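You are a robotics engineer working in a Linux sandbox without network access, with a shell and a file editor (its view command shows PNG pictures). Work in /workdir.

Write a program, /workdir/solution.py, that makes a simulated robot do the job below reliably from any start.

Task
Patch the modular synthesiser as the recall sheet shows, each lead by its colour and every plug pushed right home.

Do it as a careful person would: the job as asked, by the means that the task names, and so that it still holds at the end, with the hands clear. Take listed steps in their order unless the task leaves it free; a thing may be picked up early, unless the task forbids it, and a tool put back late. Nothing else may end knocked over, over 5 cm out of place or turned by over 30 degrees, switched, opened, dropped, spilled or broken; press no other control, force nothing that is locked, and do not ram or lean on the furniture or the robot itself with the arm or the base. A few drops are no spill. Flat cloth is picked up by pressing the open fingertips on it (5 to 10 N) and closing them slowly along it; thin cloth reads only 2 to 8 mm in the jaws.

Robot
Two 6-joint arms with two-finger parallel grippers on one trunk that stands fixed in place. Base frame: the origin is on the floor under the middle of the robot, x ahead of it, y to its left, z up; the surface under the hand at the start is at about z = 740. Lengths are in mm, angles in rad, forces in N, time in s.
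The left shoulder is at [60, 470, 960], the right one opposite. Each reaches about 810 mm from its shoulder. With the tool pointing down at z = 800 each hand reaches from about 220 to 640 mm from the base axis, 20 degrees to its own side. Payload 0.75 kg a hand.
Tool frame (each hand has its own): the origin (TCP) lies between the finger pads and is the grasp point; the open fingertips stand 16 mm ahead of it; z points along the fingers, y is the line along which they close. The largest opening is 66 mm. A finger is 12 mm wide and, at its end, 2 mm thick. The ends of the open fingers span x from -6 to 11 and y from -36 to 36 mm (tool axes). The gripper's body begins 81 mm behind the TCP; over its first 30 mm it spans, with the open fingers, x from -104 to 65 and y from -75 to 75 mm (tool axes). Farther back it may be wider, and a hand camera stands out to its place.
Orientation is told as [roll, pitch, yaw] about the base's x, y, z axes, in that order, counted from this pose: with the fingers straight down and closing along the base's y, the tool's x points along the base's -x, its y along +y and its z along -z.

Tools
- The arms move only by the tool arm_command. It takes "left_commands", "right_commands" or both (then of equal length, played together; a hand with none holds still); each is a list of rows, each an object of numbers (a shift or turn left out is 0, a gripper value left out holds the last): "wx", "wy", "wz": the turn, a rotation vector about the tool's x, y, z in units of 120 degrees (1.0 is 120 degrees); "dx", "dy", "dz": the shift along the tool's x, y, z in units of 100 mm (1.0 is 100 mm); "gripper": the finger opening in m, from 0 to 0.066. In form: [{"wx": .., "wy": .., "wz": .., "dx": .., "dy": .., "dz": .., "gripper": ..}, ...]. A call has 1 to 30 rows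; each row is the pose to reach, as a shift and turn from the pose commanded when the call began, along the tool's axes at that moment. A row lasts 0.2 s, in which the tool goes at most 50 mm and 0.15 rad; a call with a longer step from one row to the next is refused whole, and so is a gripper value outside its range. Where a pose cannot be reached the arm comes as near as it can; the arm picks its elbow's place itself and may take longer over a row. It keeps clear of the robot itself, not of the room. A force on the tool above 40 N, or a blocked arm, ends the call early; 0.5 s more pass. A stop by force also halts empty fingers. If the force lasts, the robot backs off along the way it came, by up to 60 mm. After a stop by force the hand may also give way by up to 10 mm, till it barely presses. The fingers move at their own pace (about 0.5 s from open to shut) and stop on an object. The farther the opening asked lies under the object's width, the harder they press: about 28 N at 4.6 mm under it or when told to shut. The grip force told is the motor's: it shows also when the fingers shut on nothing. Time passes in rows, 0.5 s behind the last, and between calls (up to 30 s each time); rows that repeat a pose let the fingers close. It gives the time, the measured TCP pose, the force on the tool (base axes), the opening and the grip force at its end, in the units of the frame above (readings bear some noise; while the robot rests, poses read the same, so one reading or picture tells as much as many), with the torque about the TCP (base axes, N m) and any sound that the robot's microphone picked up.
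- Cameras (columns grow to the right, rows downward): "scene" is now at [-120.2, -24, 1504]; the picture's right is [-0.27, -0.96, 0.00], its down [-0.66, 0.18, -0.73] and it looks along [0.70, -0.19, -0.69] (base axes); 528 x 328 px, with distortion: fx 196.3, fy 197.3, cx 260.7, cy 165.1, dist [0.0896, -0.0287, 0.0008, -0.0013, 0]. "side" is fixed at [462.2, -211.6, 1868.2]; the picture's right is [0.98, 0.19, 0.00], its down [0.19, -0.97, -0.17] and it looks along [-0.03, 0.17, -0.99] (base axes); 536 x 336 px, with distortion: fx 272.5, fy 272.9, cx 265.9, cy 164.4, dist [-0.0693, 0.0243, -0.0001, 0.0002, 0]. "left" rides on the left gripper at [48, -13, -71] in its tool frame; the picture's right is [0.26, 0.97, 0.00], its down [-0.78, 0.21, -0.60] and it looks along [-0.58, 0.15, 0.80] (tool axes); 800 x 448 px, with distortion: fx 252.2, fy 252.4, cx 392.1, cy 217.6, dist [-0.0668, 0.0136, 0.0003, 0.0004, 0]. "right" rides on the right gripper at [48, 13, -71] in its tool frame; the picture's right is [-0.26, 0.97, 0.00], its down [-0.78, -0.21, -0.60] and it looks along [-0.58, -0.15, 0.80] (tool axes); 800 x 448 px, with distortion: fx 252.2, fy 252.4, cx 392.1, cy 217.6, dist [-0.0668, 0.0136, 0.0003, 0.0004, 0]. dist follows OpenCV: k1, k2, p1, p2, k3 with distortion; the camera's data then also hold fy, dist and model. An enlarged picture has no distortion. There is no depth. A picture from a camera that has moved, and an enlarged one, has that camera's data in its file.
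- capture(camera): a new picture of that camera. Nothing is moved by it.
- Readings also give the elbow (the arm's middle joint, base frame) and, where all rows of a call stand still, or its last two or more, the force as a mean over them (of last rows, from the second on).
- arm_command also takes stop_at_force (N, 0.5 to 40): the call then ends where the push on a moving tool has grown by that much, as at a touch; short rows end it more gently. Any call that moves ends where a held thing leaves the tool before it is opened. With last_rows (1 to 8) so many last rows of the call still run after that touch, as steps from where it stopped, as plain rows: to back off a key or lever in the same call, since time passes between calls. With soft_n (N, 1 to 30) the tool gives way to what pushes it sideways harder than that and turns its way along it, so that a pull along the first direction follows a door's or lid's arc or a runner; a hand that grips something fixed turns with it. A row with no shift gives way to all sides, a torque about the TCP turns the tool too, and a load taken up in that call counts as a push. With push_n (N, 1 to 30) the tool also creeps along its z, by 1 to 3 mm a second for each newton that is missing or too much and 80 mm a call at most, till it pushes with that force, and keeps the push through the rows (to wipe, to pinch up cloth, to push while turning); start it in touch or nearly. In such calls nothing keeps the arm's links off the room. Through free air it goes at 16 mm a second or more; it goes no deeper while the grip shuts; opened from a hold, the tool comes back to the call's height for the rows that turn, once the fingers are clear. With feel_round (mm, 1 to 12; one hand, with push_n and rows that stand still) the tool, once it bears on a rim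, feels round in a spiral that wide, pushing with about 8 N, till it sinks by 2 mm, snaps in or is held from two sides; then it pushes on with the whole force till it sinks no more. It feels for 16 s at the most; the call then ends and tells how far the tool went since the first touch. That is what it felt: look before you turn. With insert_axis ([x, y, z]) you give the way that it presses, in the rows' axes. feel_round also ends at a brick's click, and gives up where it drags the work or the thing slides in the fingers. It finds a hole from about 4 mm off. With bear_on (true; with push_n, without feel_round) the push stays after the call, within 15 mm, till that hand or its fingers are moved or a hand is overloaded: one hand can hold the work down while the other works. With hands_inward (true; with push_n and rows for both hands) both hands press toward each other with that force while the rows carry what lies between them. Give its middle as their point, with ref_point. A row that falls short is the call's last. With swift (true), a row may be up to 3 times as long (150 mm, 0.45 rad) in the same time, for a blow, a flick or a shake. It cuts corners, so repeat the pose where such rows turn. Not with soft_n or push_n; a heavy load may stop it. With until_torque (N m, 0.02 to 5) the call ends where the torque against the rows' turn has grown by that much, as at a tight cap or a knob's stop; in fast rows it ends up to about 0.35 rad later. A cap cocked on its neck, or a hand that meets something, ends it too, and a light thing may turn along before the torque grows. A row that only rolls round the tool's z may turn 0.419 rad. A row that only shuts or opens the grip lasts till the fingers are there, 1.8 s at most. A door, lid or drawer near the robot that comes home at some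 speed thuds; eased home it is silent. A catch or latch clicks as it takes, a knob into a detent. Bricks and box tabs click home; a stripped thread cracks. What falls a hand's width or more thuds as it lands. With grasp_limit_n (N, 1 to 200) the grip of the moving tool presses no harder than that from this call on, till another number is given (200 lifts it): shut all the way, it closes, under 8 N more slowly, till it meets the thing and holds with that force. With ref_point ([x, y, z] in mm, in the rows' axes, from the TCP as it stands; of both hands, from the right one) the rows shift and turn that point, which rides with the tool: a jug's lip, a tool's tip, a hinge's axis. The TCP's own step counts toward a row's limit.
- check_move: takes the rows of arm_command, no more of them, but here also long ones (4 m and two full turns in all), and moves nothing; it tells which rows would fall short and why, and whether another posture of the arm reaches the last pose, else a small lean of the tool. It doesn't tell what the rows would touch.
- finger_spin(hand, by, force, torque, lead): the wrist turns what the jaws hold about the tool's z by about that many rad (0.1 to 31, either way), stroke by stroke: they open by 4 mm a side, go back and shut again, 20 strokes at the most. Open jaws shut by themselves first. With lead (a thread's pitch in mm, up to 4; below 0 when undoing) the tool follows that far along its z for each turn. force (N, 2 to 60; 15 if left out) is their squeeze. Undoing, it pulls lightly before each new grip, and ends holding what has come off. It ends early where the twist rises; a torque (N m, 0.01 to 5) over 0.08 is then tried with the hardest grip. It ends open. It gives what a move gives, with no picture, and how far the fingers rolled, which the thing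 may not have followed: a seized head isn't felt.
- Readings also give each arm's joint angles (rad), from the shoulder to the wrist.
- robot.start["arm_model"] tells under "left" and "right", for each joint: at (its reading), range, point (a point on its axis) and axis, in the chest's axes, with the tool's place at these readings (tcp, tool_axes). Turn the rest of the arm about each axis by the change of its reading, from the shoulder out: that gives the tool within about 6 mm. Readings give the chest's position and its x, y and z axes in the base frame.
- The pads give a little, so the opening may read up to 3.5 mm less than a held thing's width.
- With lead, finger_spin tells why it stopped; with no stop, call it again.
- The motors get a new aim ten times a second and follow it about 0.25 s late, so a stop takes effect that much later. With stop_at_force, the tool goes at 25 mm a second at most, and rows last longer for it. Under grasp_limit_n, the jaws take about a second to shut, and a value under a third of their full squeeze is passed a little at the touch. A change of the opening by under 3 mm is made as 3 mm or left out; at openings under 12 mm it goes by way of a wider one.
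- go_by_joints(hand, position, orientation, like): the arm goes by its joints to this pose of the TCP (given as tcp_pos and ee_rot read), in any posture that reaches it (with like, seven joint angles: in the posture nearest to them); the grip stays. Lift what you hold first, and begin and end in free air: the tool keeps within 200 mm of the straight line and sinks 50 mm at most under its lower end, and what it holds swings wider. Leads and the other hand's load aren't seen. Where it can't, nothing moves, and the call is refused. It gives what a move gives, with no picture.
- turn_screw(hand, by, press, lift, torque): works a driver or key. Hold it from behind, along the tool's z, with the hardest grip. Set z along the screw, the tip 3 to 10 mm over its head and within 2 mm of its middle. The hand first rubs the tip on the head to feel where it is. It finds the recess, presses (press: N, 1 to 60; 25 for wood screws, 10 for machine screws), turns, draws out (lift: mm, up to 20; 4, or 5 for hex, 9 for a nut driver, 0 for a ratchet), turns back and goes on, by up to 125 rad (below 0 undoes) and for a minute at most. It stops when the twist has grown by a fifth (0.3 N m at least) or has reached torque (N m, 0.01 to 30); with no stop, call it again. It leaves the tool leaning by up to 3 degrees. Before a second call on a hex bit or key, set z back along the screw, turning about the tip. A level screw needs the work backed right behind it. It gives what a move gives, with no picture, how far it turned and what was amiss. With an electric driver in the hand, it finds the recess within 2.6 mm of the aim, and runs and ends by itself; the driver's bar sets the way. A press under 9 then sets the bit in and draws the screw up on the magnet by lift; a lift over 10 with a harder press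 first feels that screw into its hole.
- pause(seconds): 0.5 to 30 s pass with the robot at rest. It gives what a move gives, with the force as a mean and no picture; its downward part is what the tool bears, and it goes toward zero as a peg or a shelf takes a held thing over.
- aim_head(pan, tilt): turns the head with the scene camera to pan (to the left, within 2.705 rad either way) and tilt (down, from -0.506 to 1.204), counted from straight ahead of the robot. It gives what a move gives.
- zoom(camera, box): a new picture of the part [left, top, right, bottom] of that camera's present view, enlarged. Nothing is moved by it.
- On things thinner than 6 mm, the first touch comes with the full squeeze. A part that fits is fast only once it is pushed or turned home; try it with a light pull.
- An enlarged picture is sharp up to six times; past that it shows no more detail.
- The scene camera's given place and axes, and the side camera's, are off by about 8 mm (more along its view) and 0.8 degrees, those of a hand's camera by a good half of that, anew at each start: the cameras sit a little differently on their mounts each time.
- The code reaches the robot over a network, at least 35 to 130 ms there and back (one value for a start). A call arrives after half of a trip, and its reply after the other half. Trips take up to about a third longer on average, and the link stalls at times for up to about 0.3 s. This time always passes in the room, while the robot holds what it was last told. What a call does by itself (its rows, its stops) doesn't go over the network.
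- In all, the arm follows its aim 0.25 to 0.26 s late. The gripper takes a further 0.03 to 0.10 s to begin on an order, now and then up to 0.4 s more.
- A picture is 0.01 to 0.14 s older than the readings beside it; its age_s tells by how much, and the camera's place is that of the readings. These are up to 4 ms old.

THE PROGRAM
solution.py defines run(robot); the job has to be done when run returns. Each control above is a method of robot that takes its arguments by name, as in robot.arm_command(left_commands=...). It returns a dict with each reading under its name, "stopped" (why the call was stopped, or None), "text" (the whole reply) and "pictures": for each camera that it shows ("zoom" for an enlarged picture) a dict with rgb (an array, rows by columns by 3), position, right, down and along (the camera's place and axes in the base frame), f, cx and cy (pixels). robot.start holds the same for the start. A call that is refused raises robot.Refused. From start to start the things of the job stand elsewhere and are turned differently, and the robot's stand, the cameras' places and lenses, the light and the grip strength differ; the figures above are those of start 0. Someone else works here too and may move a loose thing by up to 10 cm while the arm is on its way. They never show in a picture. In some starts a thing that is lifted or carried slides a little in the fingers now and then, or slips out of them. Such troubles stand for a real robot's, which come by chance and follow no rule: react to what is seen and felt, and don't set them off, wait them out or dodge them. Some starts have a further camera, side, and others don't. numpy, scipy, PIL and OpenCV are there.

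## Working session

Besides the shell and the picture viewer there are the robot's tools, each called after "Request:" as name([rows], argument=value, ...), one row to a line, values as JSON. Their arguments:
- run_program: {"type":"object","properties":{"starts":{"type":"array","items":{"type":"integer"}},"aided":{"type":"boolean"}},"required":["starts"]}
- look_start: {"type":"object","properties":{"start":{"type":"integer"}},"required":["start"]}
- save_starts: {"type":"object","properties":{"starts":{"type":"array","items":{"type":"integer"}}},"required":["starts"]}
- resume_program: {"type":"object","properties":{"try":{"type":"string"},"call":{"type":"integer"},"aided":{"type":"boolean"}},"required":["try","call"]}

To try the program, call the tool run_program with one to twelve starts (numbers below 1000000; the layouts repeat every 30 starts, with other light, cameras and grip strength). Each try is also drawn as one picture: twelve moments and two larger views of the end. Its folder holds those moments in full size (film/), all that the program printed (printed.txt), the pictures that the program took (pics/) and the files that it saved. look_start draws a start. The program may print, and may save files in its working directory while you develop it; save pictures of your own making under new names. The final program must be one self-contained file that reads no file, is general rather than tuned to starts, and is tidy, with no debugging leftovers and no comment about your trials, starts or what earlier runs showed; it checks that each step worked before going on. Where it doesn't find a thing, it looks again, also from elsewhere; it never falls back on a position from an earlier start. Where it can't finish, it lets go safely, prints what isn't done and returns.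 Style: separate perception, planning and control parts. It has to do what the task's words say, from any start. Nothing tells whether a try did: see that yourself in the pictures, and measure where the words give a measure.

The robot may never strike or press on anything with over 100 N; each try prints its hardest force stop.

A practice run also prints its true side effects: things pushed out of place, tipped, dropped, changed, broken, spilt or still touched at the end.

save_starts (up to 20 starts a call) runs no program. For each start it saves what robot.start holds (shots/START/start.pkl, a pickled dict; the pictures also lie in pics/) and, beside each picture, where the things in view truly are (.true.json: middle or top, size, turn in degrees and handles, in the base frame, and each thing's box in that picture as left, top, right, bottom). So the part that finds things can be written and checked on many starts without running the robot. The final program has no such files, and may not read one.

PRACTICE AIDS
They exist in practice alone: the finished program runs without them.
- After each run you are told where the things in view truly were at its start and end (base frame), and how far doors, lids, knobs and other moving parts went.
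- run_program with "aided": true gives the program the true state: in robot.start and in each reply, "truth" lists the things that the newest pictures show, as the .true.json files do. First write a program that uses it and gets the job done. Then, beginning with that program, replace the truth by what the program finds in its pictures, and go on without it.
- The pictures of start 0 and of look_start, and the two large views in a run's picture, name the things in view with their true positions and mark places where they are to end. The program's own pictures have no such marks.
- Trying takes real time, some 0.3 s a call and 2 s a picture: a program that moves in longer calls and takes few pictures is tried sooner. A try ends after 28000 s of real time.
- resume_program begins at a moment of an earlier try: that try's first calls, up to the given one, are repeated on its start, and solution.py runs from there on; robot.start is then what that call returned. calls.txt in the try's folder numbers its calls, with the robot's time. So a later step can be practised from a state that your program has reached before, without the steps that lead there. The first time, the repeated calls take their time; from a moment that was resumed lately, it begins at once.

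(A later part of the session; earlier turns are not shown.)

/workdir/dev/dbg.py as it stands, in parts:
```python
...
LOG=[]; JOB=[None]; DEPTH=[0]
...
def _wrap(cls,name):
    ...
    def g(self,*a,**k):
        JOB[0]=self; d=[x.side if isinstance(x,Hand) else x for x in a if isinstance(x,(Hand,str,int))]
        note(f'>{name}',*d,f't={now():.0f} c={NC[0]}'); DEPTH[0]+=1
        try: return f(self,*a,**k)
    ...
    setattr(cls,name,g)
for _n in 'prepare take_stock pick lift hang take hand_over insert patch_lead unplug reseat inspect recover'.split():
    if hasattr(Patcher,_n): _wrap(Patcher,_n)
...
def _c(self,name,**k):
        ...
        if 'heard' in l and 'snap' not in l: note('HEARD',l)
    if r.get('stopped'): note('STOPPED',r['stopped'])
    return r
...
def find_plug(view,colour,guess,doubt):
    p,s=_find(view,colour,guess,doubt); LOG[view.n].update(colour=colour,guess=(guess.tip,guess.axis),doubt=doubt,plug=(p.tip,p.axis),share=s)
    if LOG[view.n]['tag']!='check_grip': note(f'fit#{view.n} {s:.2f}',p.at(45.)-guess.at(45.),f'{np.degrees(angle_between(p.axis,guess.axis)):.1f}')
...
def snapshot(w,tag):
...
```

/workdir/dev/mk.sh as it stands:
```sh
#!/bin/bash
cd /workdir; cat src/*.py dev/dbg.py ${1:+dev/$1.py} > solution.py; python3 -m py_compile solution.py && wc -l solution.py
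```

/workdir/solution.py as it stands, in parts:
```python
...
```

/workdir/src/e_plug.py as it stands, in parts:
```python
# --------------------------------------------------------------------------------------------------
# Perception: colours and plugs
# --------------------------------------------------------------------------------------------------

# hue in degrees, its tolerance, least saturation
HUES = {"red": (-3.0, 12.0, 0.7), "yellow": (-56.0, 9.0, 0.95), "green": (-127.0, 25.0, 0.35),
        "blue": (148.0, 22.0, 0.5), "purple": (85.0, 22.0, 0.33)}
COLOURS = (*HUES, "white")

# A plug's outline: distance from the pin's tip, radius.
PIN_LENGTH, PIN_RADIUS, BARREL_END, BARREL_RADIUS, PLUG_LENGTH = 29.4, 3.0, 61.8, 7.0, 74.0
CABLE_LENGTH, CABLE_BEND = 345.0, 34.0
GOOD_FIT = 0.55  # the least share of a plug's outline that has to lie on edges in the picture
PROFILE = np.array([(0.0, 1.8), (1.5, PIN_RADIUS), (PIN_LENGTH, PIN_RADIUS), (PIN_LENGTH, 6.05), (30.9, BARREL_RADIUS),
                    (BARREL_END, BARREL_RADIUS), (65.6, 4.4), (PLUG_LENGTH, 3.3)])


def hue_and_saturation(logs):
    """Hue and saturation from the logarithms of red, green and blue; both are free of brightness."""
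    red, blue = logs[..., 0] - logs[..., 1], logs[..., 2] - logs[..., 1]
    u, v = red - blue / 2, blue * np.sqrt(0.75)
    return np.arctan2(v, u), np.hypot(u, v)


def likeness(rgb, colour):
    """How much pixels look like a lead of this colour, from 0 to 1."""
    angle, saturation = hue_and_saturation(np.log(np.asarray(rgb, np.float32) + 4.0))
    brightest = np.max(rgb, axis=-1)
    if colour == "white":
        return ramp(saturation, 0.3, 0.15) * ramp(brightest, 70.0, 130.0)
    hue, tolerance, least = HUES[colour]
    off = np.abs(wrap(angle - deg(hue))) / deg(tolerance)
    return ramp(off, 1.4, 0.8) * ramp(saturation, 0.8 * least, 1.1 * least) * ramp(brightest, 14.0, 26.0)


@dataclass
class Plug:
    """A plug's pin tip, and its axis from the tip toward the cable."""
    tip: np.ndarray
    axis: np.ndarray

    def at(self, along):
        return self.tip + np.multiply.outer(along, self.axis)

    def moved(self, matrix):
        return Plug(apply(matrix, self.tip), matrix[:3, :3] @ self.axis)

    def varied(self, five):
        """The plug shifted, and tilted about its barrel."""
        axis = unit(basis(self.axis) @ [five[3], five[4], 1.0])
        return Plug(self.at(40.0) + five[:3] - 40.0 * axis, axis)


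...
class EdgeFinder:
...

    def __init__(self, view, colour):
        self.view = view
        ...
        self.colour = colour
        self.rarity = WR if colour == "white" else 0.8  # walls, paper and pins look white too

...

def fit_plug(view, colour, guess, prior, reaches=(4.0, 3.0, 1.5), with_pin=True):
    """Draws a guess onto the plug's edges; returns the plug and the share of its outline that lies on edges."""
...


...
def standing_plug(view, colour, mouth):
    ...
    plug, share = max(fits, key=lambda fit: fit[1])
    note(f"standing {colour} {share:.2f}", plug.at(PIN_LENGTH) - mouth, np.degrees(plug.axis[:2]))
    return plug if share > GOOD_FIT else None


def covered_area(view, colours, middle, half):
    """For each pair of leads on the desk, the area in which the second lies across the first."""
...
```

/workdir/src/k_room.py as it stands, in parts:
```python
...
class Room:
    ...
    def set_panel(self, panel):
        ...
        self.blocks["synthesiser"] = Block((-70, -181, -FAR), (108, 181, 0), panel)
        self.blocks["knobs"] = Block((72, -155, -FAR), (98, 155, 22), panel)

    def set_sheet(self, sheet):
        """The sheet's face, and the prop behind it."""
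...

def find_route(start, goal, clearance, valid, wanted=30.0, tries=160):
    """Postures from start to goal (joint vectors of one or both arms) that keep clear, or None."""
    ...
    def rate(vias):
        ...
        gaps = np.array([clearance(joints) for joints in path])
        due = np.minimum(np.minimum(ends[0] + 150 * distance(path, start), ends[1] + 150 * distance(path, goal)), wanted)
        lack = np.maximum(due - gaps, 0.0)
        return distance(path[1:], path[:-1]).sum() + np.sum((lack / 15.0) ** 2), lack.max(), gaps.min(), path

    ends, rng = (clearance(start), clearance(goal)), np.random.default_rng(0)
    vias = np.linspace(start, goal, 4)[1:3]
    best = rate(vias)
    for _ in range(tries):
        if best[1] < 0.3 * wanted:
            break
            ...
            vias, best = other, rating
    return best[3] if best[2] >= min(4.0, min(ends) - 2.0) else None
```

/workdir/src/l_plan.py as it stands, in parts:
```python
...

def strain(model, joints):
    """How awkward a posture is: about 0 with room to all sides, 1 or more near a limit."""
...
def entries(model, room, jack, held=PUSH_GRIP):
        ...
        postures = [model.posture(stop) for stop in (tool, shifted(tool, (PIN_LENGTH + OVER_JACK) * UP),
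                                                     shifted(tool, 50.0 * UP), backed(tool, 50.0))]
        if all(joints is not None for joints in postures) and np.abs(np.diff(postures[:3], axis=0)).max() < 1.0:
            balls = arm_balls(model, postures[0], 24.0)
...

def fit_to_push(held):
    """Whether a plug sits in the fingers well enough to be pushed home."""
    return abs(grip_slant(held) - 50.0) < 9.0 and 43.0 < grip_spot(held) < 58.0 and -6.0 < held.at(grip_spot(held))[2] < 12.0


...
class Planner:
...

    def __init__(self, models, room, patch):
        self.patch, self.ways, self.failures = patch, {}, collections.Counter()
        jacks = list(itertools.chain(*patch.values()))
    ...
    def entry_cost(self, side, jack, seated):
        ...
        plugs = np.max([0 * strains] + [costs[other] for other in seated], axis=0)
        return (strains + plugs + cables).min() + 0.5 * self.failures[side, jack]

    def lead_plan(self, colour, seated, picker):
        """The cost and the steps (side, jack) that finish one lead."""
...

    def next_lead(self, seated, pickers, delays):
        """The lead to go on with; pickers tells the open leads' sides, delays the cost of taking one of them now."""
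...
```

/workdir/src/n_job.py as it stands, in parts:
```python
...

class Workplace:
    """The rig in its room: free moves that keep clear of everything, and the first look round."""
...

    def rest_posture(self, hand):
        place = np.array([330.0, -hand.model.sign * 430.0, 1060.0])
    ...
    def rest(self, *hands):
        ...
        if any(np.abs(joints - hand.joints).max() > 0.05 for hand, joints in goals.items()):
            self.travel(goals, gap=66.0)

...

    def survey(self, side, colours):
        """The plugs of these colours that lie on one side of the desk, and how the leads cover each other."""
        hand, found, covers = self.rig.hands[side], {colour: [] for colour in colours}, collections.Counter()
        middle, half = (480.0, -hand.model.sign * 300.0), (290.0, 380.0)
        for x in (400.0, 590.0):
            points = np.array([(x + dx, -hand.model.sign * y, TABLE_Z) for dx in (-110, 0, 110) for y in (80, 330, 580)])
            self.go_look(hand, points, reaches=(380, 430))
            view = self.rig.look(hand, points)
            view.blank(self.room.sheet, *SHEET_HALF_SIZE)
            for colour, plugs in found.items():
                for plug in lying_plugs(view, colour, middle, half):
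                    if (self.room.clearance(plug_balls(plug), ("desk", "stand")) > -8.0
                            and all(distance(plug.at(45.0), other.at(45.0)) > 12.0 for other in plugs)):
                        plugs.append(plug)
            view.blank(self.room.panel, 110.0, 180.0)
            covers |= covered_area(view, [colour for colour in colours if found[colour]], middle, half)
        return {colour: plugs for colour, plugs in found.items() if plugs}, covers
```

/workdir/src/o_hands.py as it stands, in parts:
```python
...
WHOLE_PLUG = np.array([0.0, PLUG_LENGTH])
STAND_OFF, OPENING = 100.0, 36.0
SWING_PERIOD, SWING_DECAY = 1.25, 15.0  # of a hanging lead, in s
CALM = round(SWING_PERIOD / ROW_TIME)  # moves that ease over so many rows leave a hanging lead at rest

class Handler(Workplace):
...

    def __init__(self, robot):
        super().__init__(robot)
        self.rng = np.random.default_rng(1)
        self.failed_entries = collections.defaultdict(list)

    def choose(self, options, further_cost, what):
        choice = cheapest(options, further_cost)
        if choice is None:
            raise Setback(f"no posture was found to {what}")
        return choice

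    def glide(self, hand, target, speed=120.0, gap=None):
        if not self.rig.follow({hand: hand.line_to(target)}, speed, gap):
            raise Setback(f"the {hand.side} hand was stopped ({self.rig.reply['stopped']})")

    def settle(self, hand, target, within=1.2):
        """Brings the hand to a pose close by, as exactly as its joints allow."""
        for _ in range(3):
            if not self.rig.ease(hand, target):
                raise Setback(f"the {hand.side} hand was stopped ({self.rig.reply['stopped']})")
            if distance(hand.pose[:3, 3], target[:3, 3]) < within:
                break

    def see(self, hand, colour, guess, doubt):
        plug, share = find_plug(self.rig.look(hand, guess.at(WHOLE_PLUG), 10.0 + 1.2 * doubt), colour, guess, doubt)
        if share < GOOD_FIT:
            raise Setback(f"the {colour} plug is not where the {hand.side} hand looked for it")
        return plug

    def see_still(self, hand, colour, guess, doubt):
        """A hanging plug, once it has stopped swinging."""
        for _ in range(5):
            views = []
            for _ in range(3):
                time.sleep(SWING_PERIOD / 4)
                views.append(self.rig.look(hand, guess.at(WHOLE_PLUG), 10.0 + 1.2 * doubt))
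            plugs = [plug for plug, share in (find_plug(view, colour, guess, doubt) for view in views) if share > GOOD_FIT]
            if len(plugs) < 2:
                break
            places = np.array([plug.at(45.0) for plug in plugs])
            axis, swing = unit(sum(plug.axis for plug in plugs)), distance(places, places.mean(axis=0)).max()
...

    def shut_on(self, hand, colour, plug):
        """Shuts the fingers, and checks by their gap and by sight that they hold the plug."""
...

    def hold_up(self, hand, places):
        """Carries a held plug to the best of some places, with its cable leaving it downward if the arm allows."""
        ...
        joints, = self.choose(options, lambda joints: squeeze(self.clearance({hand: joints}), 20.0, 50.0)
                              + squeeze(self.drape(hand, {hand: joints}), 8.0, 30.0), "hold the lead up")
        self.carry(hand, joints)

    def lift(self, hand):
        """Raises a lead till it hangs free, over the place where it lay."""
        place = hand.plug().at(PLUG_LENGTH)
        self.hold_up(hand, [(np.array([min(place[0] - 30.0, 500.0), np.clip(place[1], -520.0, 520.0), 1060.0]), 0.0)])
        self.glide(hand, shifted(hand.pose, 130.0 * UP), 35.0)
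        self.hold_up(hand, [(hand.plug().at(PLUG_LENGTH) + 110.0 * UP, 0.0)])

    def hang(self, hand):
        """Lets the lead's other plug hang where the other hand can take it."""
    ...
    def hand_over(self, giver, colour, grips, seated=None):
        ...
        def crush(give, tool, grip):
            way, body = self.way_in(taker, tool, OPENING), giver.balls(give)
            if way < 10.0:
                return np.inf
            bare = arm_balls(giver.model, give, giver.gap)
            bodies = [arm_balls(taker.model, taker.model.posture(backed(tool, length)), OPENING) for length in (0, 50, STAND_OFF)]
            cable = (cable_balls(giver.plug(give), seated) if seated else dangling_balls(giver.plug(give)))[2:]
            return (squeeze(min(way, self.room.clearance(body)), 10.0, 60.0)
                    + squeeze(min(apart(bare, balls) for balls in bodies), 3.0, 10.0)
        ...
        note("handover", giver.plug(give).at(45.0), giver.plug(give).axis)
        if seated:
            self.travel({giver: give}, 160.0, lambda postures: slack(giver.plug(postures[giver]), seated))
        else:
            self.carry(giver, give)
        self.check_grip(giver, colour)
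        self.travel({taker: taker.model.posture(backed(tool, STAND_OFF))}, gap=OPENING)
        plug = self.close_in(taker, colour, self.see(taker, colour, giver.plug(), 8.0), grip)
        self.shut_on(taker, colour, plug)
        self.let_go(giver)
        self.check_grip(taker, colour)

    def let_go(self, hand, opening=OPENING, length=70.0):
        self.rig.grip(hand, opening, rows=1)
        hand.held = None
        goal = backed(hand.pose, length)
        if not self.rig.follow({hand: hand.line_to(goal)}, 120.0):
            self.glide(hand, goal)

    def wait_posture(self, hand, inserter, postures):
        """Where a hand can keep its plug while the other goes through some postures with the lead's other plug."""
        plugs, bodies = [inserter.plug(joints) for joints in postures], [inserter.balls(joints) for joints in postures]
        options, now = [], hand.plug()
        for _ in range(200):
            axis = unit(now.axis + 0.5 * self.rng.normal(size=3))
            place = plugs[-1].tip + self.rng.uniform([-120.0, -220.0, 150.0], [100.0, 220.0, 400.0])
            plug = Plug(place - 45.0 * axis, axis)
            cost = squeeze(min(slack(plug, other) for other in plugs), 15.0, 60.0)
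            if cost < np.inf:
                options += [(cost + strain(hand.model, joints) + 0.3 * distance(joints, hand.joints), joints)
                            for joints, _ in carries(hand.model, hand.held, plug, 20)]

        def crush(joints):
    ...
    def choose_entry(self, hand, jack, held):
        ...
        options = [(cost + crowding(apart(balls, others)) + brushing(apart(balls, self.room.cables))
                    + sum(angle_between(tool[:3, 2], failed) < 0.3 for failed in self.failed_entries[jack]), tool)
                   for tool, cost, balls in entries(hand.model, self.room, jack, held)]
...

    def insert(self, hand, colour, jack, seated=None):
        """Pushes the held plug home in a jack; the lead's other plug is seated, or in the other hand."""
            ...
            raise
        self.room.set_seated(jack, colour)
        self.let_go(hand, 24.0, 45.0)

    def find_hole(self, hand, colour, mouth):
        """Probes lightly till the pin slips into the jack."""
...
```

```bash
cd /workdir; python3 - <<'E'
import re
def sub(f,a,b,n=1):
    s=open(f).read(); assert s.count(a)>=1,(f,a); open(f,'w').write(s.replace(a,b,n))
def cut(f,a,b,new):
    s=open(f).read(); i=s.index(a); j=s.index(b,i) if b else len(s); open(f,'w').write(s[:i]+new+s[j:])
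f='src/e_plug.py'
sub(f,'WR if colour','0.0 if colour')
cut(f,'def covered_area',None,'''def lead_marks(view, colours, middle, half):
    """Where each lead lies on the desk, as points, and for each pair the area in which the second lies across the first."""
    frame, (xs, ys) = pose(place=[*middle[:2], TABLE_Z + 4.0]), (np.arange(-size, size) for size in half)
    masks = {colour: (view.flatten(likeness(view.rgb, colour).astype(np.float32), frame, xs, ys) > 0.5).astype(np.uint8)
             for colour in colours}
    disc = cv2.getStructuringElement(cv2.MORPH_ELLIPSE, (15, 15))
    bridged = {colour: cv2.morphologyEx(mask, cv2.MORPH_CLOSE, disc) for colour, mask in masks.items()}
    points = {colour: apply(frame, np.insert(np.argwhere(mask[::2, ::2]) * 2.0 - half, 2, 0.0, axis=1))
              for colour, mask in masks.items()}
    return points, collections.Counter({(under, over): int((bridged[under] & masks[over]).sum())
                                        for under, over in itertools.permutations(colours, 2)})


def moved_panel(view, panel, seated):
    """The panel's new frame, if its free jacks and seated plugs fit another place clearly better than the known one."""
    rings = apply(panel, find_rings(view, panel, 200.0, 300.0, 1.0, 0.55) * [1, 1, 0])
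    free = [jack for jack in range(len(JACKS)) if jack not in seated]
    frames = np.array([panel] + [pose(axes, ring - axes @ JACKS[jack]) for yaw in deg(np.arange(-40.0, 40.0, 1.5))
                                 for axes in [panel[:3, :3] @ turn_z(yaw)] for ring in rings for jack in free])
    if len(rings) < 2:
        return None
    places = np.einsum("fij,nj->fni", frames[:, :3, :3], JACKS) + frames[:, None, :3, 3]
    gaps = distance(places[:, free, None], rings)
    merits = ramp(gaps.min(axis=2), 7.0, 4.0).sum(axis=1)
    for jack, colour in seated.items():
        merits += likeness(sample(view.rgb, view.project(places[:, jack] + 16.0 * UP)), colour)
    best = np.argmax(merits)
    rivals = merits[distance(places, places[best]).max(axis=1) > 25.0]
    jacks, found = np.nonzero(gaps[best] < 5.0)
    note(f"panel check {merits[0]:.1f} best {merits[best]:.1f} rival {rivals.max(initial=0):.1f} rings {len(jacks)}", (frames[best] - panel)[:3, 3])
    if len(jacks) < 2 or merits[best] < max(merits[0] + 2.5, rivals.max(initial=0.0) + 1.5):
        return None
    known, seen = JACKS[free][jacks], rings[found]
    yaw = np.angle(np.vdot((known - known.mean(axis=0)) @ [1, 1j, 0], (seen - seen.mean(axis=0)) @ [1, 1j, 0]))
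    return pose(turn_z(yaw), seen.mean(axis=0) - turn_z(yaw) @ known.mean(axis=0))


''')
f='src/k_room.py'
sub(f,'''        self.blocks["knobs"] = Block((72, -155, -FAR), (98, 155, 22), panel)
''','''        self.blocks["knobs"] = Block((72, -155, -FAR), (98, 155, 22), panel)
        self.set_seated(None, None)
''')
sub(f,'''        due = np.minimum(np.minimum(ends[0] + 150 * distance(path, start), ends[1] + 150 * distance(path, goal)), wanted)
        lack = np.maximum(due - gaps, 0.0)
        return distance(path[1:], path[:-1]).sum() + np.sum((lack / 15.0) ** 2), lack.max(), gaps.min(), path

    ends, rng = (clearance(start), clearance(goal)), np.random.default_rng(0)
''','''        due = np.minimum(np.minimum(ends[0] + 150 * distance(path, start), ends[1] + 150 * distance(path, goal)), wanted)
        lack = np.maximum(due - gaps, 0.0)
        unsafe = np.any(gaps < np.minimum(ends[0] - 2.0 + 20 * distance(path, start), 4.0))
        return distance(path[1:], path[:-1]).sum() + np.sum((lack / 15.0) ** 2) + 5.0 * unsafe, lack.max(), unsafe, path

    ends = clearance(start), clearance(goal)
    if ends[1] < 4.0:
        return None
''')
sub(f,"def find_route(start, goal, clearance, valid, wanted=30.0, tries=160):","def find_route(start, goal, clearance, valid, rng, wanted=30.0, tries=200):")
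sub(f,"        if best[1] < 0.3 * wanted:","        if best[1] < 0.3 * wanted and not best[2]:")
sub(f,"return best[3] if best[2] >= min(4.0, min(ends) - 2.0) else None","return None if best[2] else best[3]")
f='src/l_plan.py'
sub(f,'''def strain(model''','''def withdrawn(home):
    """Where a hand waits clear of the plug that it has seated."""
    return shifted(backed(home, 45.0), 100.0 * UP)


def strain(model''')
sub(f,"shifted(tool, 50.0 * UP), backed(tool, 50.0))]","shifted(tool, 50.0 * UP), withdrawn(tool), backed(tool, 50.0))]")
sub(f,"np.abs(np.diff(postures[:3], axis=0)).max() < 1.0","np.abs(np.diff(postures, axis=0)).max() < 1.0")
sub(f,'''def fit_to_push(held):
    """Whether a plug sits in the fingers well enough to be pushed home."""
    return abs(grip_slant(held) - 50.0) < 9.0 and 43.0 < grip_spot(held) < 58.0 and -6.0 < held.at(grip_spot(held))[2] < 12.0
''','''def grip_is(held, grip):
    """Whether a plug sits in the fingers about as meant."""
    spot = grip_spot(held)
    return abs(grip_slant(held) - grip_slant(grip)) < 9.0 and abs(spot - grip_spot(grip)) < 7.0 and -6.0 < held.at(spot)[2] < 13.0


def fit_to_push(held):
    return grip_is(held, PUSH_GRIP)


def clutter(marks, colour, plug, spot):
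    """How much of any cable or other plug lies where the fingers would close on this spot of a plug, from 0 to 1."""
    count = 0
    for lead, points in marks.items():
        along, across = (points - plug.at(spot)) @ plug.axis, np.abs((points - plug.tip) @ unit(np.cross(UP, plug.axis)))
        count += np.sum((np.abs(along) < 13.0) & (across < 17.0) & (across > (10.5 if lead == colour else 5.0)))
    return ramp(count, 2.0, 14.0)
''')
cut(f,'    def lead_plan','    def next_lead','''    def lead_plan(self, colour, seated, picker, pushers=()):
        """The cost and the steps (side, jack) that finish one lead; some of its plugs' pushers may be settled."""
        plans = []
        for jacks in itertools.permutations(set(self.patch[colour]) - seated):
            for sides in itertools.product(SIDES, repeat=len(jacks)):
                if not collections.Counter(pushers) - collections.Counter(sides):
                    cost = sum(self.entry_cost(side, jack, seated | set(jacks[:number]))
                               for number, (side, jack) in enumerate(zip(sides, jacks)))
                    plans.append((cost + self.PASSING[sides.count(picker)], list(zip(sides, jacks))))
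        return min(plans)

''')
f='src/n_job.py'
cut(f,'    def __init__','    def rest_posture','''    def __init__(self, robot):
        self.rig, self.room, self.rng = Rig(robot), Room(), np.random.default_rng(1)
        self.hands = list(self.rig.hands.values())
        self.lead = None  # the colour of the lead that is being worked on

    def other(self, hand):
        return self.hands[1 - self.hands.index(hand)]

    def holders(self):
        return [hand for hand in self.hands if hand.held is not None]

    def seated_end(self):
        return next(map(self.room.plug_in, self.room.jacks_of(self.lead)), None)

    def cable_gap(self, postures):
        """How far the cable in hand stays from the arms, and from being taut, with some hands in these postures."""
        ends = [hand.plug(postures.get(hand)) for hand in self.holders()] + [self.seated_end()]
        if not self.holders():
            return np.inf
        cable = cable_balls(*ends[:2]) if ends[1] else dangling_balls(ends[0])
        gap = min(apart(cable, arm_balls(hand.model, postures.get(hand, hand.joints), hand.gap)[FINGERS * (hand.held is not None):])
                  for hand in self.hands)
        return min(max(gap, -5.0) + CABLE_GIVE, slack(*ends[:2]) if ends[1] else np.inf)

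    def clearance(self, postures):
        """The least gap with some hands in these postures, and the rest where they are."""
        bodies = {hand: hand.balls(postures.get(hand)) for hand in self.hands}
        return min(apart(*bodies.values()), *(self.room.clearance(bodies[hand]) for hand in postures))

    def travel(self, goals, speed=220.0, gap=None, easing=3):
        """Takes the hands through free air to these postures."""
        def split(joints):
            return dict(zip(goals, joints.reshape(-1, 6)))

        path = find_route(np.concatenate([hand.joints for hand in goals]), np.concatenate(list(goals.values())),
                          lambda joints: min(self.clearance(split(joints)), self.cable_gap(split(joints))),
                          lambda joints: all(hand.model.margin(part) > 0.08 for hand, part in split(joints).items()), self.rng)
        if path is None:
            raise Setback("no clear way was found")
        if not self.rig.follow(dict(zip(goals, np.split(path, len(goals), axis=1))), speed, gap, easing):
            raise Setback(f"a free move was cut short ({self.rig.reply['stopped']})")

''')
sub(f,"self.travel(goals, gap=66.0)","self.travel(goals)")
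cut(f,'    def survey',None,'''    def survey(self, side, colours):
        """What lies on one side of the desk, of the leads of these colours."""
        hand, stock = self.rig.hands[side], Stock()
        middle, half = (480.0, -hand.model.sign * 300.0), (290.0, 380.0)
        for x in (400.0, 590.0):
            points = np.array([(x + dx, -hand.model.sign * y, TABLE_Z) for dx in (-110, 0, 110) for y in (80, 330, 580)])
            self.go_look(hand, points, reaches=(380, 430))
            view = self.rig.look(hand, points)
            view.blank(self.room.sheet, *SHEET_HALF_SIZE)
            for colour in colours:
                for plug in lying_plugs(view, colour, middle, half):
                    if (self.room.clearance(plug_balls(plug), ("desk", "stand", "plugs")) > -8.0
                            and all(distance(plug.at(45.0), other.at(45.0)) > 12.0 for other in stock.plugs.get(colour, ()))):
                        stock.plugs.setdefault(colour, []).append(plug)
            view.blank(self.room.panel, 110.0, 180.0)
            marks, covers = lead_marks(view, stock.plugs, middle, half)
            stock.marks.append(marks)
            stock.covers |= covers
        return stock

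    def check_panel(self, hand):
        """Looks whether the synthesiser has been shifted; if so, notes its new place and breaks off the step."""
        if (panel := moved_panel(self.rig.look(hand), self.room.panel, self.room.seated)) is not None:
            self.room.set_panel(panel)
            raise Setback("the synthesiser has been shifted")


''')
sub(f,'''class Workplace:''','''@dataclass
class Stock:
    """The leads on one side of the desk: their plugs, their outlines in each picture, and how they cover each other."""
    plugs: dict = field(default_factory=dict)
    marks: list = field(default_factory=list)
    covers: collections.Counter = field(default_factory=collections.Counter)

    def clutter(self, colour, plug, spot):
        return max(clutter(marks, colour, plug, spot) for marks in self.marks)

    def hindrance(self, colour):
        """The cost of taking a lead now: for others that lie across it, or where it would be gripped."""
        return (sum(3.0 * ramp(self.covers[colour, other] - self.covers[other, colour], 3.0, 10.0) for other in self.plugs)
                + 1.5 * min(self.clutter(colour, plug, PIN_SPOT) for plug in self.plugs[colour]))


class Workplace:''')

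f='src/o_hands.py'
s=open(f).read()
s=s.replace('''        self.rng = np.random.default_rng(1)
''','')
s=re.sub(r'\b(hand|giver|taker|holder), colour\b',r'\1',s)
s=s.replace('{colour}','{self.lead}').replace('), colour, ','), self.lead, ').replace('view, colour, ','view, self.lead, ').replace('colour=colour','colour=self.lead').replace('jack, colour)','jack, self.lead)')
open(f,'w').write(s)
cut(f,'    def shut_on','    def hold_up','''    def shut_on(self, hand, plug, grip, with_pin=True):
        """Shuts the fingers, and checks by their gap and by sight that they hold the plug as meant."""
        held, opening = plug.moved(inverse(hand.pose)), hand.gap
        self.rig.grip(hand, 0.0)
        hand.held = Plug(held.tip * [1, 0, 1], unit(held.axis * [1, 0, 1]))
        try:
            self.check_grip(hand, 1.5, with_pin)
            if not grip_is(hand.held, grip) or abs(hand.gap - (PIN_GAP if by_pin(grip) else BARREL_GAP)) > 0.15 * hand.gap:
                raise Setback(f"the {hand.side} hand got a poor grip on the {self.lead} plug")
        except Setback:
            self.let_go(hand, opening)
            raise

    def check_grip(self, hand, doubt=0.3, with_pin=True):
        """Refines where the plug sits in the fingers, or finds it anew if it has slid."""
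        if hand.gap < 2.0:
            hand.held = None
            raise Setback(f"the {hand.side} hand does not hold the {self.lead} plug")
        view, best = self.rig.look(hand, hand.plug().at(WHOLE_PLUG), 16.0), (None, 0.0)
        LOG[-1].update(colour=self.lead, guess=(hand.plug().tip, hand.plug().axis))
        for shift, reaches in ((doubt, (3.0 * doubt, 1.5)), (4.0, (4.0, 3.0, 1.5)), (10.0, (10.0, 6.0, 3.0, 1.5))):
            plug, share = fit_plug(view, self.lead, hand.plug(), in_fingers(hand.pose, hand.held, shift, 0.025 * shift), reaches, with_pin)
            best = (plug, share) if share > best[1] + 0.07 else best
            note(f"grip#{view.n} {hand.side} {shift} {share:.2f}") if shift == doubt or best[0] is plug else None
            if best[1] > 0.9:
                break
        if best[1] < 0.8 * GOOD_FIT:
            raise Setback(f"the {self.lead} plug does not show in the {hand.side} hand")
        hand.held = best[0].moved(inverse(hand.pose))
        LOG[-1].update(plug=(best[0].tip, best[0].axis), share=best[1])
        note(f"holds at {grip_spot(hand.held):.1f} slant {grip_slant(hand.held):.1f}", hand.held.at(grip_spot(hand.held))[1:], hand.gap)

    def pick(self, hand, spots):
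        """Takes a plug from the desk; spots lists the choices as cost, plug and distance from its tip."""
        options = [(cost + strain(hand.model, joints) + (tool[2, 1] / 0.12) ** 2 + ((slant + 90) / 25) ** 2, tool, grip, plug)
                   for cost, plug, spot in spots for slant in (-90, -75, -60, -105) for grip in [gripped(spot, slant, 9.0)]
                   for joints, tool in carries(hand.model, grip, plug, 5) if tool[2, 2] < 0 and abs(tool[2, 1]) < 0.3]
        tool, grip, plug = self.choose(options, lambda tool, *_: squeeze(self.way_in(hand, tool, 28.0), 3.0, 20.0),
                                       f"pick up the {self.lead} lead")
        self.travel({hand: hand.model.posture(backed(tool, STAND_OFF))}, gap=22.0 if by_pin(grip) else 28.0)
        plug = self.see(hand, plug, 10.0)
        self.glide(hand, backed(realigned(hand.pose, grip, plug), 35.0))
        plug = self.see(hand, plug, 4.0)
        self.settle(hand, shifted(realigned(hand.pose, grip, plug), 9.0 * UP), 2.0)
        plug = self.see(hand, plug, 3.0)
        target = realigned(hand.pose, grip, plug)
        self.settle(hand, shifted(target, 0.5 * UP), 1.6)
        note("down", hand.pose[:3, 3] - target[:3, 3], hand.force)
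        self.shut_on(hand, plug, grip)
        self.glide(hand, shifted(hand.pose, 110.0 * UP))
        self.check_grip(hand)

    def carry(self, hand, joints):
        """Travels so gently that a dangling lead does not swing."""
        self.travel({hand: joints}, 160.0, easing=CALM)

''')
sub(f,"+ squeeze(self.drape(hand, {hand: joints}), 8.0, 30.0)","+ squeeze(self.cable_gap({hand: joints}), 18.0, 40.0)")
sub(f,"self.shut_on(hand, self.close_in(hand, plug, grip))","self.shut_on(hand, self.close_in(hand, plug, grip), grip)")
sub(f,'''    def hand_over(self, giver, grips, seated=None):
        """Passes a plug to the other hand; the lead's other plug hangs free, or is seated."""
        taker, options = self.other(giver), []
''','''    def hand_over(self, giver, grips):
        """Passes a plug to the other hand; the lead's other plug hangs free, or is seated."""
        taker, seated, options = self.other(giver), self.seated_end(), []
        self.rest(taker)
''')
sub(f,'''            if way < 10.0:
                return np.inf
''','''            away = giver.model.posture(backed(giver.model.true_pose(give), 60.0), 0.1)
            if way < 10.0 or away is None or np.abs(away - give).max() > 0.6:
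                return np.inf
''')
sub(f,"min(way, self.room.clearance(body)), 10.0","min(way, self.room.clearance(body), self.room.clearance(giver.balls(away))), 10.0")
cut(f,'''        if seated:
            self.travel({giver''','    def wait_posture','''        self.carry(giver, give)
        self.check_grip(giver)
        self.travel({taker: taker.model.posture(backed(tool, STAND_OFF))}, gap=OPENING)
        self.shut_on(taker, self.close_in(taker, self.see(taker, giver.plug(), 5.0), grip), grip)
        self.let_go(giver)
        self.check_grip(taker)
        self.rest(giver)

    def let_go(self, hand, opening=OPENING, length=60.0):
        """Opens the fingers, and draws them back as far as there is room."""
        self.rig.grip(hand, opening, rows=1)
        hand.held = None
        least = min(self.clearance({hand: hand.joints}) - 3.0, 3.0)
        for goal in (backed(hand.pose, share * length) for share in (1.0, 0.7, 0.4)):
            if (path := hand.model.line(hand.joints, goal)) and self.clearance({hand: path[-1]}) > least:
                if not self.rig.follow({hand: path}, 120.0):
                    self.glide(hand, goal)
                break

    def lay_down(self, hand):
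        """Lays a lead that dangles from the hand on the desk beside the synthesiser, and lets it go."""
        y = np.clip(self.room.panel[1, 3] - hand.model.sign * 330.0, -520.0, 420.0)
        for x, z in ((480.0, 1200.0), (430.0, 1000.0), (360.0, 860.0), (340.0, 790.0)):
            places = [pose(tool_axes(0.0, tilt, 0.0), [x, y, z]) for tilt in (0.0, 0.4, 0.8, 1.2)]
            self.carry(hand, next(joints for joints in map(hand.model.posture, places) if joints is not None))
        self.let_go(hand, 50.0)

''')
cut(f,'    def insert(','    def find_hole','''    def insert(self, hand, jack):
        """Pushes the held plug home in a jack; the lead's other plug is seated, or in the other hand."""
        home = self.choose_entry(hand, jack, hand.held)
        postures = [hand.model.posture(tool) for tool in (shifted(home, (PIN_LENGTH + OVER_JACK) * UP), withdrawn(home), home)]
        note("azimuth", round(np.degrees(np.arctan2(home[1, 2], home[0, 2]))), hand.model.posture(home))
        other, goals = self.other(hand), {hand: postures[0]}
        if other.held is not None:
            goals[other] = self.wait_posture(other, hand, postures)
        self.travel(goals, 160.0)
        for holder in goals:
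            self.check_grip(holder)
        self.check_panel(hand)
        if not fit_to_push(hand.held):
            raise Setback(f"the {self.lead} plug has slid in the fingers")
        try:
            self.glide(hand, realigned(home, hand.held, Plug(self.room.jack(jack) + 16.0 * UP, UP)))
            mouth = self.see_jack(hand, jack)
            self.check_grip(hand, with_pin=False)
            self.find_hole(hand, mouth)
            self.press(hand, mouth)
        except Setback:
            self.failed_entries[hand.side, jack].append(home[:3, 2])
            self.draw_out(hand)
            raise
        self.room.set_seated(jack, self.lead)
        self.withdraw(hand)

    def withdraw(self, hand):
        """Lets go of a seated plug, and leaves the panel straight upward."""
        goal = withdrawn(hand.pose)
        self.let_go(hand, 24.0, 45.0)
        self.glide(hand, goal)

    def grasp_seated(self, hand, jack):
        """Takes hold of the plug that stands in a jack."""
        home = self.choose_entry(hand, jack, PUSH_GRIP)
        self.rest(self.other(hand))
        self.travel({hand: hand.model.posture(withdrawn(home))}, gap=24.0)
        self.check_panel(hand)
        try:
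            self.glide(hand, backed(home, 45.0))
            plug = self.see_standing(hand, self.lead, self.room.jack(jack))
            if plug is None:
                raise Setback(f"the {self.lead} plug does not show in {JACK_NAMES[jack]}")
            self.settle(hand, realigned(home, PUSH_GRIP, Plug(plug.at(BARREL_SPOT) - BARREL_SPOT * UP, UP)))
            self.shut_on(hand, plug, PUSH_GRIP, False)
        except Setback:
            self.failed_entries[hand.side, jack].append(home[:3, 2])
            self.withdraw(hand)
            raise

    def see_standing(self, hand, colour, mouth):
        return standing_plug(self.rig.look(hand, mouth + np.outer([0.0, 70.0], UP), 12.0), colour, mouth)

    def unplug(self, hand, jack):
        """Pulls a lead's one seated plug, and raises it till the other one hangs free."""
        self.grasp_seated(hand, jack)
        self.draw_out(hand)
        self.room.set_seated(jack, None)
        self.check_grip(hand)
        for height in (1060.0, 1200.0, 1320.0):
            self.hold_up(hand, [(np.r_[self.room.jack(jack)[:2], height], 0.0)])

''')
sub(f,"self.failed_entries[jack]), tool)","self.failed_entries[hand.side, jack]), tool)")
sub(f,'''        plug = standing_plug(self.rig.look(hand, mouth + np.outer([0.0, 70.0], UP), 12.0), self.lead, mouth)
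        if plug is None or plug.at(PIN_LENGTH)[2] - mouth[2] > 2.0:''','''        plug = self.see_standing(hand, self.lead, mouth)
        if plug is None or plug.at(PIN_LENGTH)[2] - mouth[2] > 2.0:''')
sub(f,'''        self.let_go(hand, 24.0, 45.0)
        raise Setback(f"the {self.lead} plug can't''','''        self.withdraw(hand)
        raise Setback(f"the {self.lead} plug can't''')
sub(f,"STAND_OFF, OPENING = 100.0, 36.0\n","STAND_OFF, OPENING = 100.0, 36.0\nPIN_GAP, BARREL_GAP = 4.9, 12.5  # what the fingers read on a plug\n")

open('src/p_job.py','w').write('''# --------------------------------------------------------------------------------------------------
# The job: lead by lead
# --------------------------------------------------------------------------------------------------

PIN_GRIPS = [gripped(PIN_SPOT, slant, 7.0) for slant in (-70, -90, -110)]
MOST_SETBACKS = 12  # with one lead


class Patcher(Handler):
    def __init__(self, robot):
        super().__init__(robot)
        self.patch, self.planner, self.picker = {}, None, None
        self.stock, self.setbacks = {}, collections.Counter()

    def prepare(self):
        self.calibrate_arms()
        self.patch = self.read_patch()
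        self.planner = Planner([hand.model for hand in self.hands], self.room, self.patch, self.failed_entries)
        self.rest(*self.hands)

    def open_leads(self):
        return [colour for colour in self.patch if len(self.room.jacks_of(colour)) < 2 and self.setbacks[colour] < MOST_SETBACKS]

    def take_stock(self, side):
        self.rest(self.other(self.rig.hands[side]))
        self.stock[side] = self.survey(side, self.open_leads())
        note("lying", side, {colour: [plug.at(45.0)[:2].round() for plug in plugs] for colour, plugs in self.stock[side].plugs.items()},
             {colour: round(self.stock[side].hindrance(colour), 1) for colour in self.stock[side].plugs})

    def choose_lead(self):
        for side in SIDES:
            if side not in self.stock:
                self.take_stock(side)
        pickers = {colour: side for side in SIDES for colour in self.stock[side].plugs if colour in self.open_leads()}
        if not pickers:
            raise Setback("no further lead was found")
        delays = {colour: 0.4 * self.setbacks[colour] + self.stock[side].hindrance(colour) for colour, side in pickers.items()}
        self.lead = self.planner.next_lead(self.room.seated, pickers, delays)
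        self.picker = self.rig.hands[pickers[self.lead]]

    def plan(self, settled):
        """The cost and the steps (hand, jack) that finish the lead, with these hands among its pushers."""
        cost, steps = self.planner.lead_plan(self.lead, set(self.room.seated), self.picker.side, [hand.side for hand in settled])
        return cost, [(self.rig.hands[side], jack) for side, jack in steps]

    def pick_lead(self):
        """Picks the lead up by a pin if the other hand is to push that plug, else by a barrel."""
        stock = self.stock.pop(self.picker.side)
        costs = {PIN_SPOT: self.plan([self.other(self.picker)])[0], BARREL_SPOT: self.plan([self.picker])[0] + 0.3}
        self.rest(self.other(self.picker))
        self.pick(self.picker, [(cost - min(costs.values()) + 3.0 * stock.clutter(self.lead, plug, spot), plug, spot)
                                for plug in stock.plugs[self.lead] for spot, cost in costs.items()])
        self.lift(self.picker)

    def advance(self):
        """The next step with the lead, from how it is held and seated now."""
        holders, seated = self.holders(), self.room.jacks_of(self.lead)
        steps = self.plan([self.other(hand) if by_pin(hand.held) else hand for hand in holders])[1]
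        pushers = {hand for hand, _ in steps}
        ready = [(hand, jack) for hand, jack in steps if hand in holders and fit_to_push(hand.held)]
        note("plan", self.lead, [(hand.side, jack) for hand, jack in steps])
        if not holders and not seated:
            self.pick_lead()
        elif not holders:
            others = set(self.room.seated) - set(seated)
            self.unplug(min(self.hands, key=lambda hand: self.planner.entry_cost(hand.side, seated[0], others)), seated[0])
        elif ready and (seated or len(holders) == 2):
            self.insert(*ready[0])
        elif len(holders) == 2:
            self.let_go(min(holders, key=lambda hand: by_pin(hand.held)))
        else:
            holder, taker = holders[0], self.other(holders[0])
            if not seated and taker in pushers and (fit_to_push if holder in pushers else by_pin)(holder.held):
                self.rest(taker)
                self.hang(holder)
                self.check_grip(holder)
                self.take(taker, hanging_plug(holder.plug()), PUSH_GRIP, 45.0)
            else:
                self.hand_over(holder, [PUSH_GRIP] if by_pin(holder.held) else PIN_GRIPS)

    def release(self, hand):
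        """Frees a hand; a lead that nothing else holds is laid down first."""
        if hand.gap > 2.0 and self.holders() == [hand] and not self.seated_end():
            self.lay_down(hand)
        else:
            self.let_go(hand)

    def recover(self):
        """After a setback: sees what the hands still hold, and takes the empty ones out of the way."""
        for hand in self.holders():
            try:
                self.check_grip(hand)
            except Setback as setback:
                print("setback:", setback)
                with attempt():
                    self.release(hand)
        for hand in self.hands:
            if hand.held is None and distance(hand.joints, self.rest_posture(hand)) > 0.1:
                with attempt():
                    self.let_go(hand, max(hand.gap, 24.0))
                with attempt():
                    self.rest(hand)

    def patch_lead(self):
        """Works on the chosen lead till it is patched, or back on the desk."""
        while self.lead in self.open_leads():
            try:
                self.advance()
            except Setback as setback:
                print("setback:", setback)
                snapshot(self, "setback")
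                self.setbacks[self.lead] += 1
                self.recover()
                if not self.holders() and not self.seated_end():
                    self.stock.clear()
                    break
        self.rest(*self.hands)
        snapshot(self, self.lead)

    def work(self):
        self.prepare()
        while self.open_leads() and not self.holders():
            self.choose_lead()
            self.patch_lead()


def run(robot):
    Patcher(robot).work()


''')
f='src/l_plan.py'
sub(f,'''    def __init__(self, models, room, patch):
        self.patch, self.ways, self.failures = patch, {}, collections.Counter()''','''    def __init__(self, models, room, patch, failures):
        self.patch, self.ways, self.failures = patch, {}, failures''')
sub(f,"0.5 * self.failures[side, jack]","0.5 * len(self.failures[side, jack])")
f='dev/dbg.py'
sub(f,"note(f'>{name}',*d,","note(f'>{name}',self.lead,*d,")
sub(f,"unplug reseat","unplug lay_down reseat")
sub(f,"""    if r.get('stopped'): note('STOPPED',r['stopped'])""","""        if 'out of reach' in l: note('STOPPED',l[:200])
    if r.get('stopped'): note('STOPPED',r['stopped'][:90])""")
E
dev/mk.sh; python3 -m pyflakes solution.py 2>/dev/null | head; grep -n "colour" src/o_hands.py
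```

```text
2107 solution.py
101:        LOG[-1].update(colour=self.lead, guess=(hand.plug().tip, hand.plug().axis))
332:    def see_standing(self, hand, colour, mouth):
333:        return standing_plug(self.rig.look(hand, mouth + np.outer([0.0, 70.0], UP), 12.0), colour, mouth)
```

```bash
cd /workdir; cat > dev/mock.py <<'E'
import sys,traceback; exec(open('/workdir/dev/load.py').read())
VERB=len(sys.argv)>3
note=(lambda *a:print('   ',*a)) if VERB else (lambda *a:None)
snapshot=lambda *a:None
PATCH=dict(yellow=[0,2],white=[1,6],blue=[3,13],green=[4,10],red=[7,9],purple=[11,12])
class Rb:
    start=start(0); Refused=KeyError
class MRig(Rig):
    t=0; n=0
    def play(self,aims,gap=None,**o):
        for h,path in aims.items():
            for a in path: h.aim_at(a)
            h.joints=h.goal if getattr(h,'goal',None) is not None else h.joints; h.read=h.model.read_pose(h.joints)
            if gap is not None: h.gap=gap
        self.t+=0.5+0.2*len(path); self.n+=1
        return True
    def follow(self,paths,*a,**k):
        for h,p in paths.items(): h.goal=p[-1]
        return super().follow(paths,*a,**k)
    def ease(self,h,target,*a,**k):
        h.goal=h.line_to(target)[-1]; return super().ease(h,target,*a,**k)
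    def pause(self,s): pass
class M(Patcher):
    def __init__(self,seed):
        super().__init__(Rb); self.rig=MRig(Rb); self.hands=list(self.rig.hands.values()); self.r=r=np.random.default_rng(seed); self.trace=[]
        for h in self.hands: h.model.set_errors(r.normal(size=18)*ArmModel.ERROR_SPREAD*0.7)
        self.P=pose(turn_z(deg(r.uniform(-10,10))),[r.uniform(280,495),r.uniform(-135,85),800])
        self.desk={}
        for k,c in enumerate(('blue','yellow','red','green','white','purple')):
            y=self.P[1,3]+(1 if k<3 else -1)*(240+90*(k%3)); y=np.clip(y,-570,420); a=heading(deg(180+r.uniform(-25,25))); x=r.uniform(400,620)
            self.desk[c]=[Plug(np.array([x,y+d,747.]),a) for d in (-22,22)]
    def calibrate_arms(self): self.room.set_panel(self.P)
    def read_patch(self): self.room.set_sheet(expected_sheet(self.P)); return PATCH
    def survey(self,side,colours):
        h=self.rig.hands[side]
        for x in (400.,590.): self.go_look(h,np.array([(x+dx,-h.model.sign*y,TABLE_Z) for dx in (-110,0,110) for y in (80,330,580)]),reaches=(380,430))
        return Stock({c:self.desk[c] for c in colours if (c in('blue','yellow','red'))==(side=='left')},[{}])
    def see(self,h,g,d): return g
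    def see_still(self,h,g,d):
        a=unit(UP+self.r.normal(size=3)*0.15); return Plug(g.at(45.)-45*a+self.r.normal(size=3)*12,a)
    def check_grip(self,h,*a,**k):
        h.gap=4.9 if by_pin(h.held) else 12.5
    def check_panel(self,h): pass
    def see_jack(self,h,j): return self.room.jack(j)
    def see_standing(self,h,c,m): return Plug(m-PIN_LENGTH*UP,UP)
    def find_hole(self,h,m): self.settle(h,realigned(h.pose,h.held,Plug(m-PIN_LENGTH*UP,UP)))
    def press(self,h,m): self.trace.append(h.side[0].upper())
    def draw_out(self,h): self.glide(h,shifted(h.pose,(PANEL_Z+OVER_JACK-h.plug().tip[2])*UP))
    def choose_lead(self): super().choose_lead(); self.trace.append(' '+self.lead[0]+':')
    def hand_over(self,*a): super().hand_over(*a); self.trace.append('h')
    def take(self,*a): super().take(*a); self.trace.append('t')
    def recover(self): self.trace.append('!'); super().recover()
if __name__=='__main__':
  for seed in range(int(sys.argv[1]),int(sys.argv[2])):
    m=M(seed); t=time.time()
    try: m.work()
    except Exception: traceback.print_exc(limit=-4)
    print(seed,m.P[:2,3].round(),''.join(m.trace),len(m.room.seated),f'{m.rig.t:.0f}s cpu {time.time()-t:.0f}',flush=True)
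E
(timeout 550 python3 dev/mock.py 0 5 > tmp/a.txt 2>&1 & timeout 550 python3 dev/mock.py 5 10 > tmp/b.txt 2>&1; wait); cat tmp/a.txt tmp/b.txt | uniq -c | cut -c1-200 | head -70
```

```text
      1 0 [471.  70.]  y:htLhL g:tLhL w:tLhL r:tRhR p:htLR b:htLR 12 572s cpu 35
      1 setback: the left hand can't reach [ 496.  137. 1247.]
      1 1 [ 379. -121.]  g:htLR y:tRhR w:htLR r:tRhR b:!tRhR p:htRhR 12 576s cpu 55
      1 setback: no clear way was found
      1 2 [408.  55.]  y:htL!R g:tLhL w:tLhL r:tRhR b:htLR p:htLR 12 557s cpu 31
      1 setback: the left hand can't reach [ 456.  160. 1249.]
      1 3 [435. -87.]  g:htLR y:tRhR w:htLR r:tRhR b:!tRhR p:htRhR 12 565s cpu 23
      1 setback: no clear way was found
      1 4 [425. -30.]  y:htLR g:tLhL w:htL!R r:tRhR b:tRhR p:htLR 12 574s cpu 50
      1 5 [ 348. -102.]  g:htLR y:tRhR w:htLR r:tRhR b:tRhR p:htLR 12 566s cpu 68
      1 6 [358. -66.]  g:tLhL y:tRhR w:htLR r:tRhR b:tRhR p:htLR 12 570s cpu 38
      1 setback: no clear way was found
      1 7 [ 458. -101.]  y:tRhR g:htL!R w:htLR r:tRhR b:tRhR p:htRhR 12 590s cpu 31
      1 8 [435.  56.]  y:htLhL g:tLhL w:tLhL r:tRhR b:hhtLR p:htLR 12 595s cpu 40
      1 9 [ 487. -106.]  y:tRhR g:htRhR w:htLR r:tRhR b:tRhR p:htRhR 12 602s cpu 19
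```

```bash
cd /workdir; cat > dev/ed.py <<'E'
def sub(f,a,b,n=1):
    f='/workdir/'+f; s=open(f).read(); assert s.count(a)>=1,(f,a); open(f,'w').write(s.replace(a,b,n))
def cut(f,a,b,new):
    f='/workdir/'+f; s=open(f).read(); i=s.index(a); j=s.index(b,i) if b else len(s); open(f,'w').write(s[:i]+new+s[j:])
E
python3 - <<'E'
from dev.ed import *
f='src/o_hands.py'
cut(f,'    def lift(','    def hang(','''    def lift(self, hand):
        """Raises a lead over the place where it lay, slowly while its other plug leaves the ground."""
        x, y, _ = hand.plug().at(PLUG_LENGTH)
        for z, speed in ((1060.0, 160.0), (1190.0, 35.0), (1300.0, 160.0)):
            self.hold_up(hand, [(np.array([min(x - 30.0, 480.0), np.clip(y, -520.0, 520.0), z]), 0.0)], speed)

''')
sub(f,'''        self.check_grip(hand)
        for height in (1060.0, 1200.0, 1320.0):
            self.hold_up(hand, [(np.r_[self.room.jack(jack)[:2], height], 0.0)])
''','''        self.check_grip(hand)
        self.lift(hand)
''')
sub(f,"def hold_up(self, hand, places):","def hold_up(self, hand, places, speed=160.0):")
sub(f,'''"hold the lead up")
        self.carry(hand, joints)''','''"hold the lead up")
        self.carry(hand, joints, speed)''')
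sub(f,"def carry(self, hand, joints):","def carry(self, hand, joints, speed=160.0):")
sub(f,"self.travel({hand: joints}, 160.0, easing=CALM)","self.travel({hand: joints}, speed, easing=CALM)")
sub(f,'''        if other.held is not None:
            goals[other] = self.wait_posture(other, hand, postures)
''','''        if other.held is None:
            self.rest(other)
        else:
            goals[other] = self.wait_posture(other, hand, postures)
''')
E
(timeout 570 python3 dev/mock.py 1 10 > tmp/a.txt 2>&1 & timeout 570 python3 dev/mock.py 10 20 > tmp/b.txt 2>&1; wait); cat tmp/a.txt tmp/b.txt | uniq -c | cut -c1-200 | head -70; dev/mk.sh
```

```text
      1 1 [ 379. -121.]  g:htLR y:tRhR w:htLR r:tRhR b:tRhR p:htRhR 12 600s cpu 40
      1 2 [408.  55.]  y:htLR g:tLhL w:tLhL r:tRhR b:htLR p:htLR 12 566s cpu 34
      1 3 [435. -87.]  g:htLR y:tRhR w:htLR r:tRhR b:tRhR p:htRhR 12 591s cpu 26
      1 4 [425. -30.]  y:htLR g:tLhL w:htLR r:tRhR b:tRhR p:htLR 12 585s cpu 49
      1 5 [ 348. -102.]  g:htLR y:tRhR w:htLR r:tRhR b:tRhR p:htLR 12 588s cpu 56
      1 6 [358. -66.]  g:tLhL y:tRhR w:htLR r:tRhR b:tRhR p:htLR 12 584s cpu 31
      1 7 [ 458. -101.]  y:tRhR g:htLR w:htLR r:tRhR b:tRhR p:htRhR 12 597s cpu 34
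      1 8 [435.  56.]  y:htLhL g:tLhL w:tLhL r:tRhR b:hhtLR p:htLR 12 604s cpu 29
      1 9 [ 487. -106.]  y:tRhR g:htRhR w:htLR r:tRhR b:tRhR p:htRhR 12 610s cpu 20
      1 10 [420.  49.]  y:htLR g:tLhL w:tLhL r:tRhR b:htLR p:htLR 12 576s cpu 33
      1 11 [323.  63.]  y:htLR g:tLhL w:tLhL r:tRhR p:htRhR b:tRhR 12 592s cpu 30
      1 12 [ 483. -105.]  y:tRhR g:htRhR w:htLR r:tRhR b:tRhR p:htRhR 12 608s cpu 30
      1 13 [422. -35.]  g:hhtLR y:htLR w:htLR r:tRhR b:tRhR p:htLR 12 602s cpu 46
      1 14 [315.  46.]  y:htLR g:tLhL w:tLhL r:tRhR p:htRhR b:htLR 12 601s cpu 46
      1 15 [370.  63.]  y:htLR g:tLhL w:tLhL r:tRhR b:htLR p:htLR 12 567s cpu 37
      1 16 [414. -53.]  g:htLR y:tRhR w:htLR r:tRhR b:tRhR p:htLR 12 568s cpu 24
      1 17 [415. -30.]  y:htLR g:tLhL w:tLhL r:tRhR b:tRhR p:htLR 12 575s cpu 30
      1 18 [306. -97.]  y:tRhR w:tLhL b:tRhR r:tRhR g:htLR p:htRhR 12 601s cpu 70
      1 19 [463.  52.]  g:tLhL y:htLhL w:tLhL r:tRhR p:htLR b:htLR 12 597s cpu 44
2107 solution.py
```

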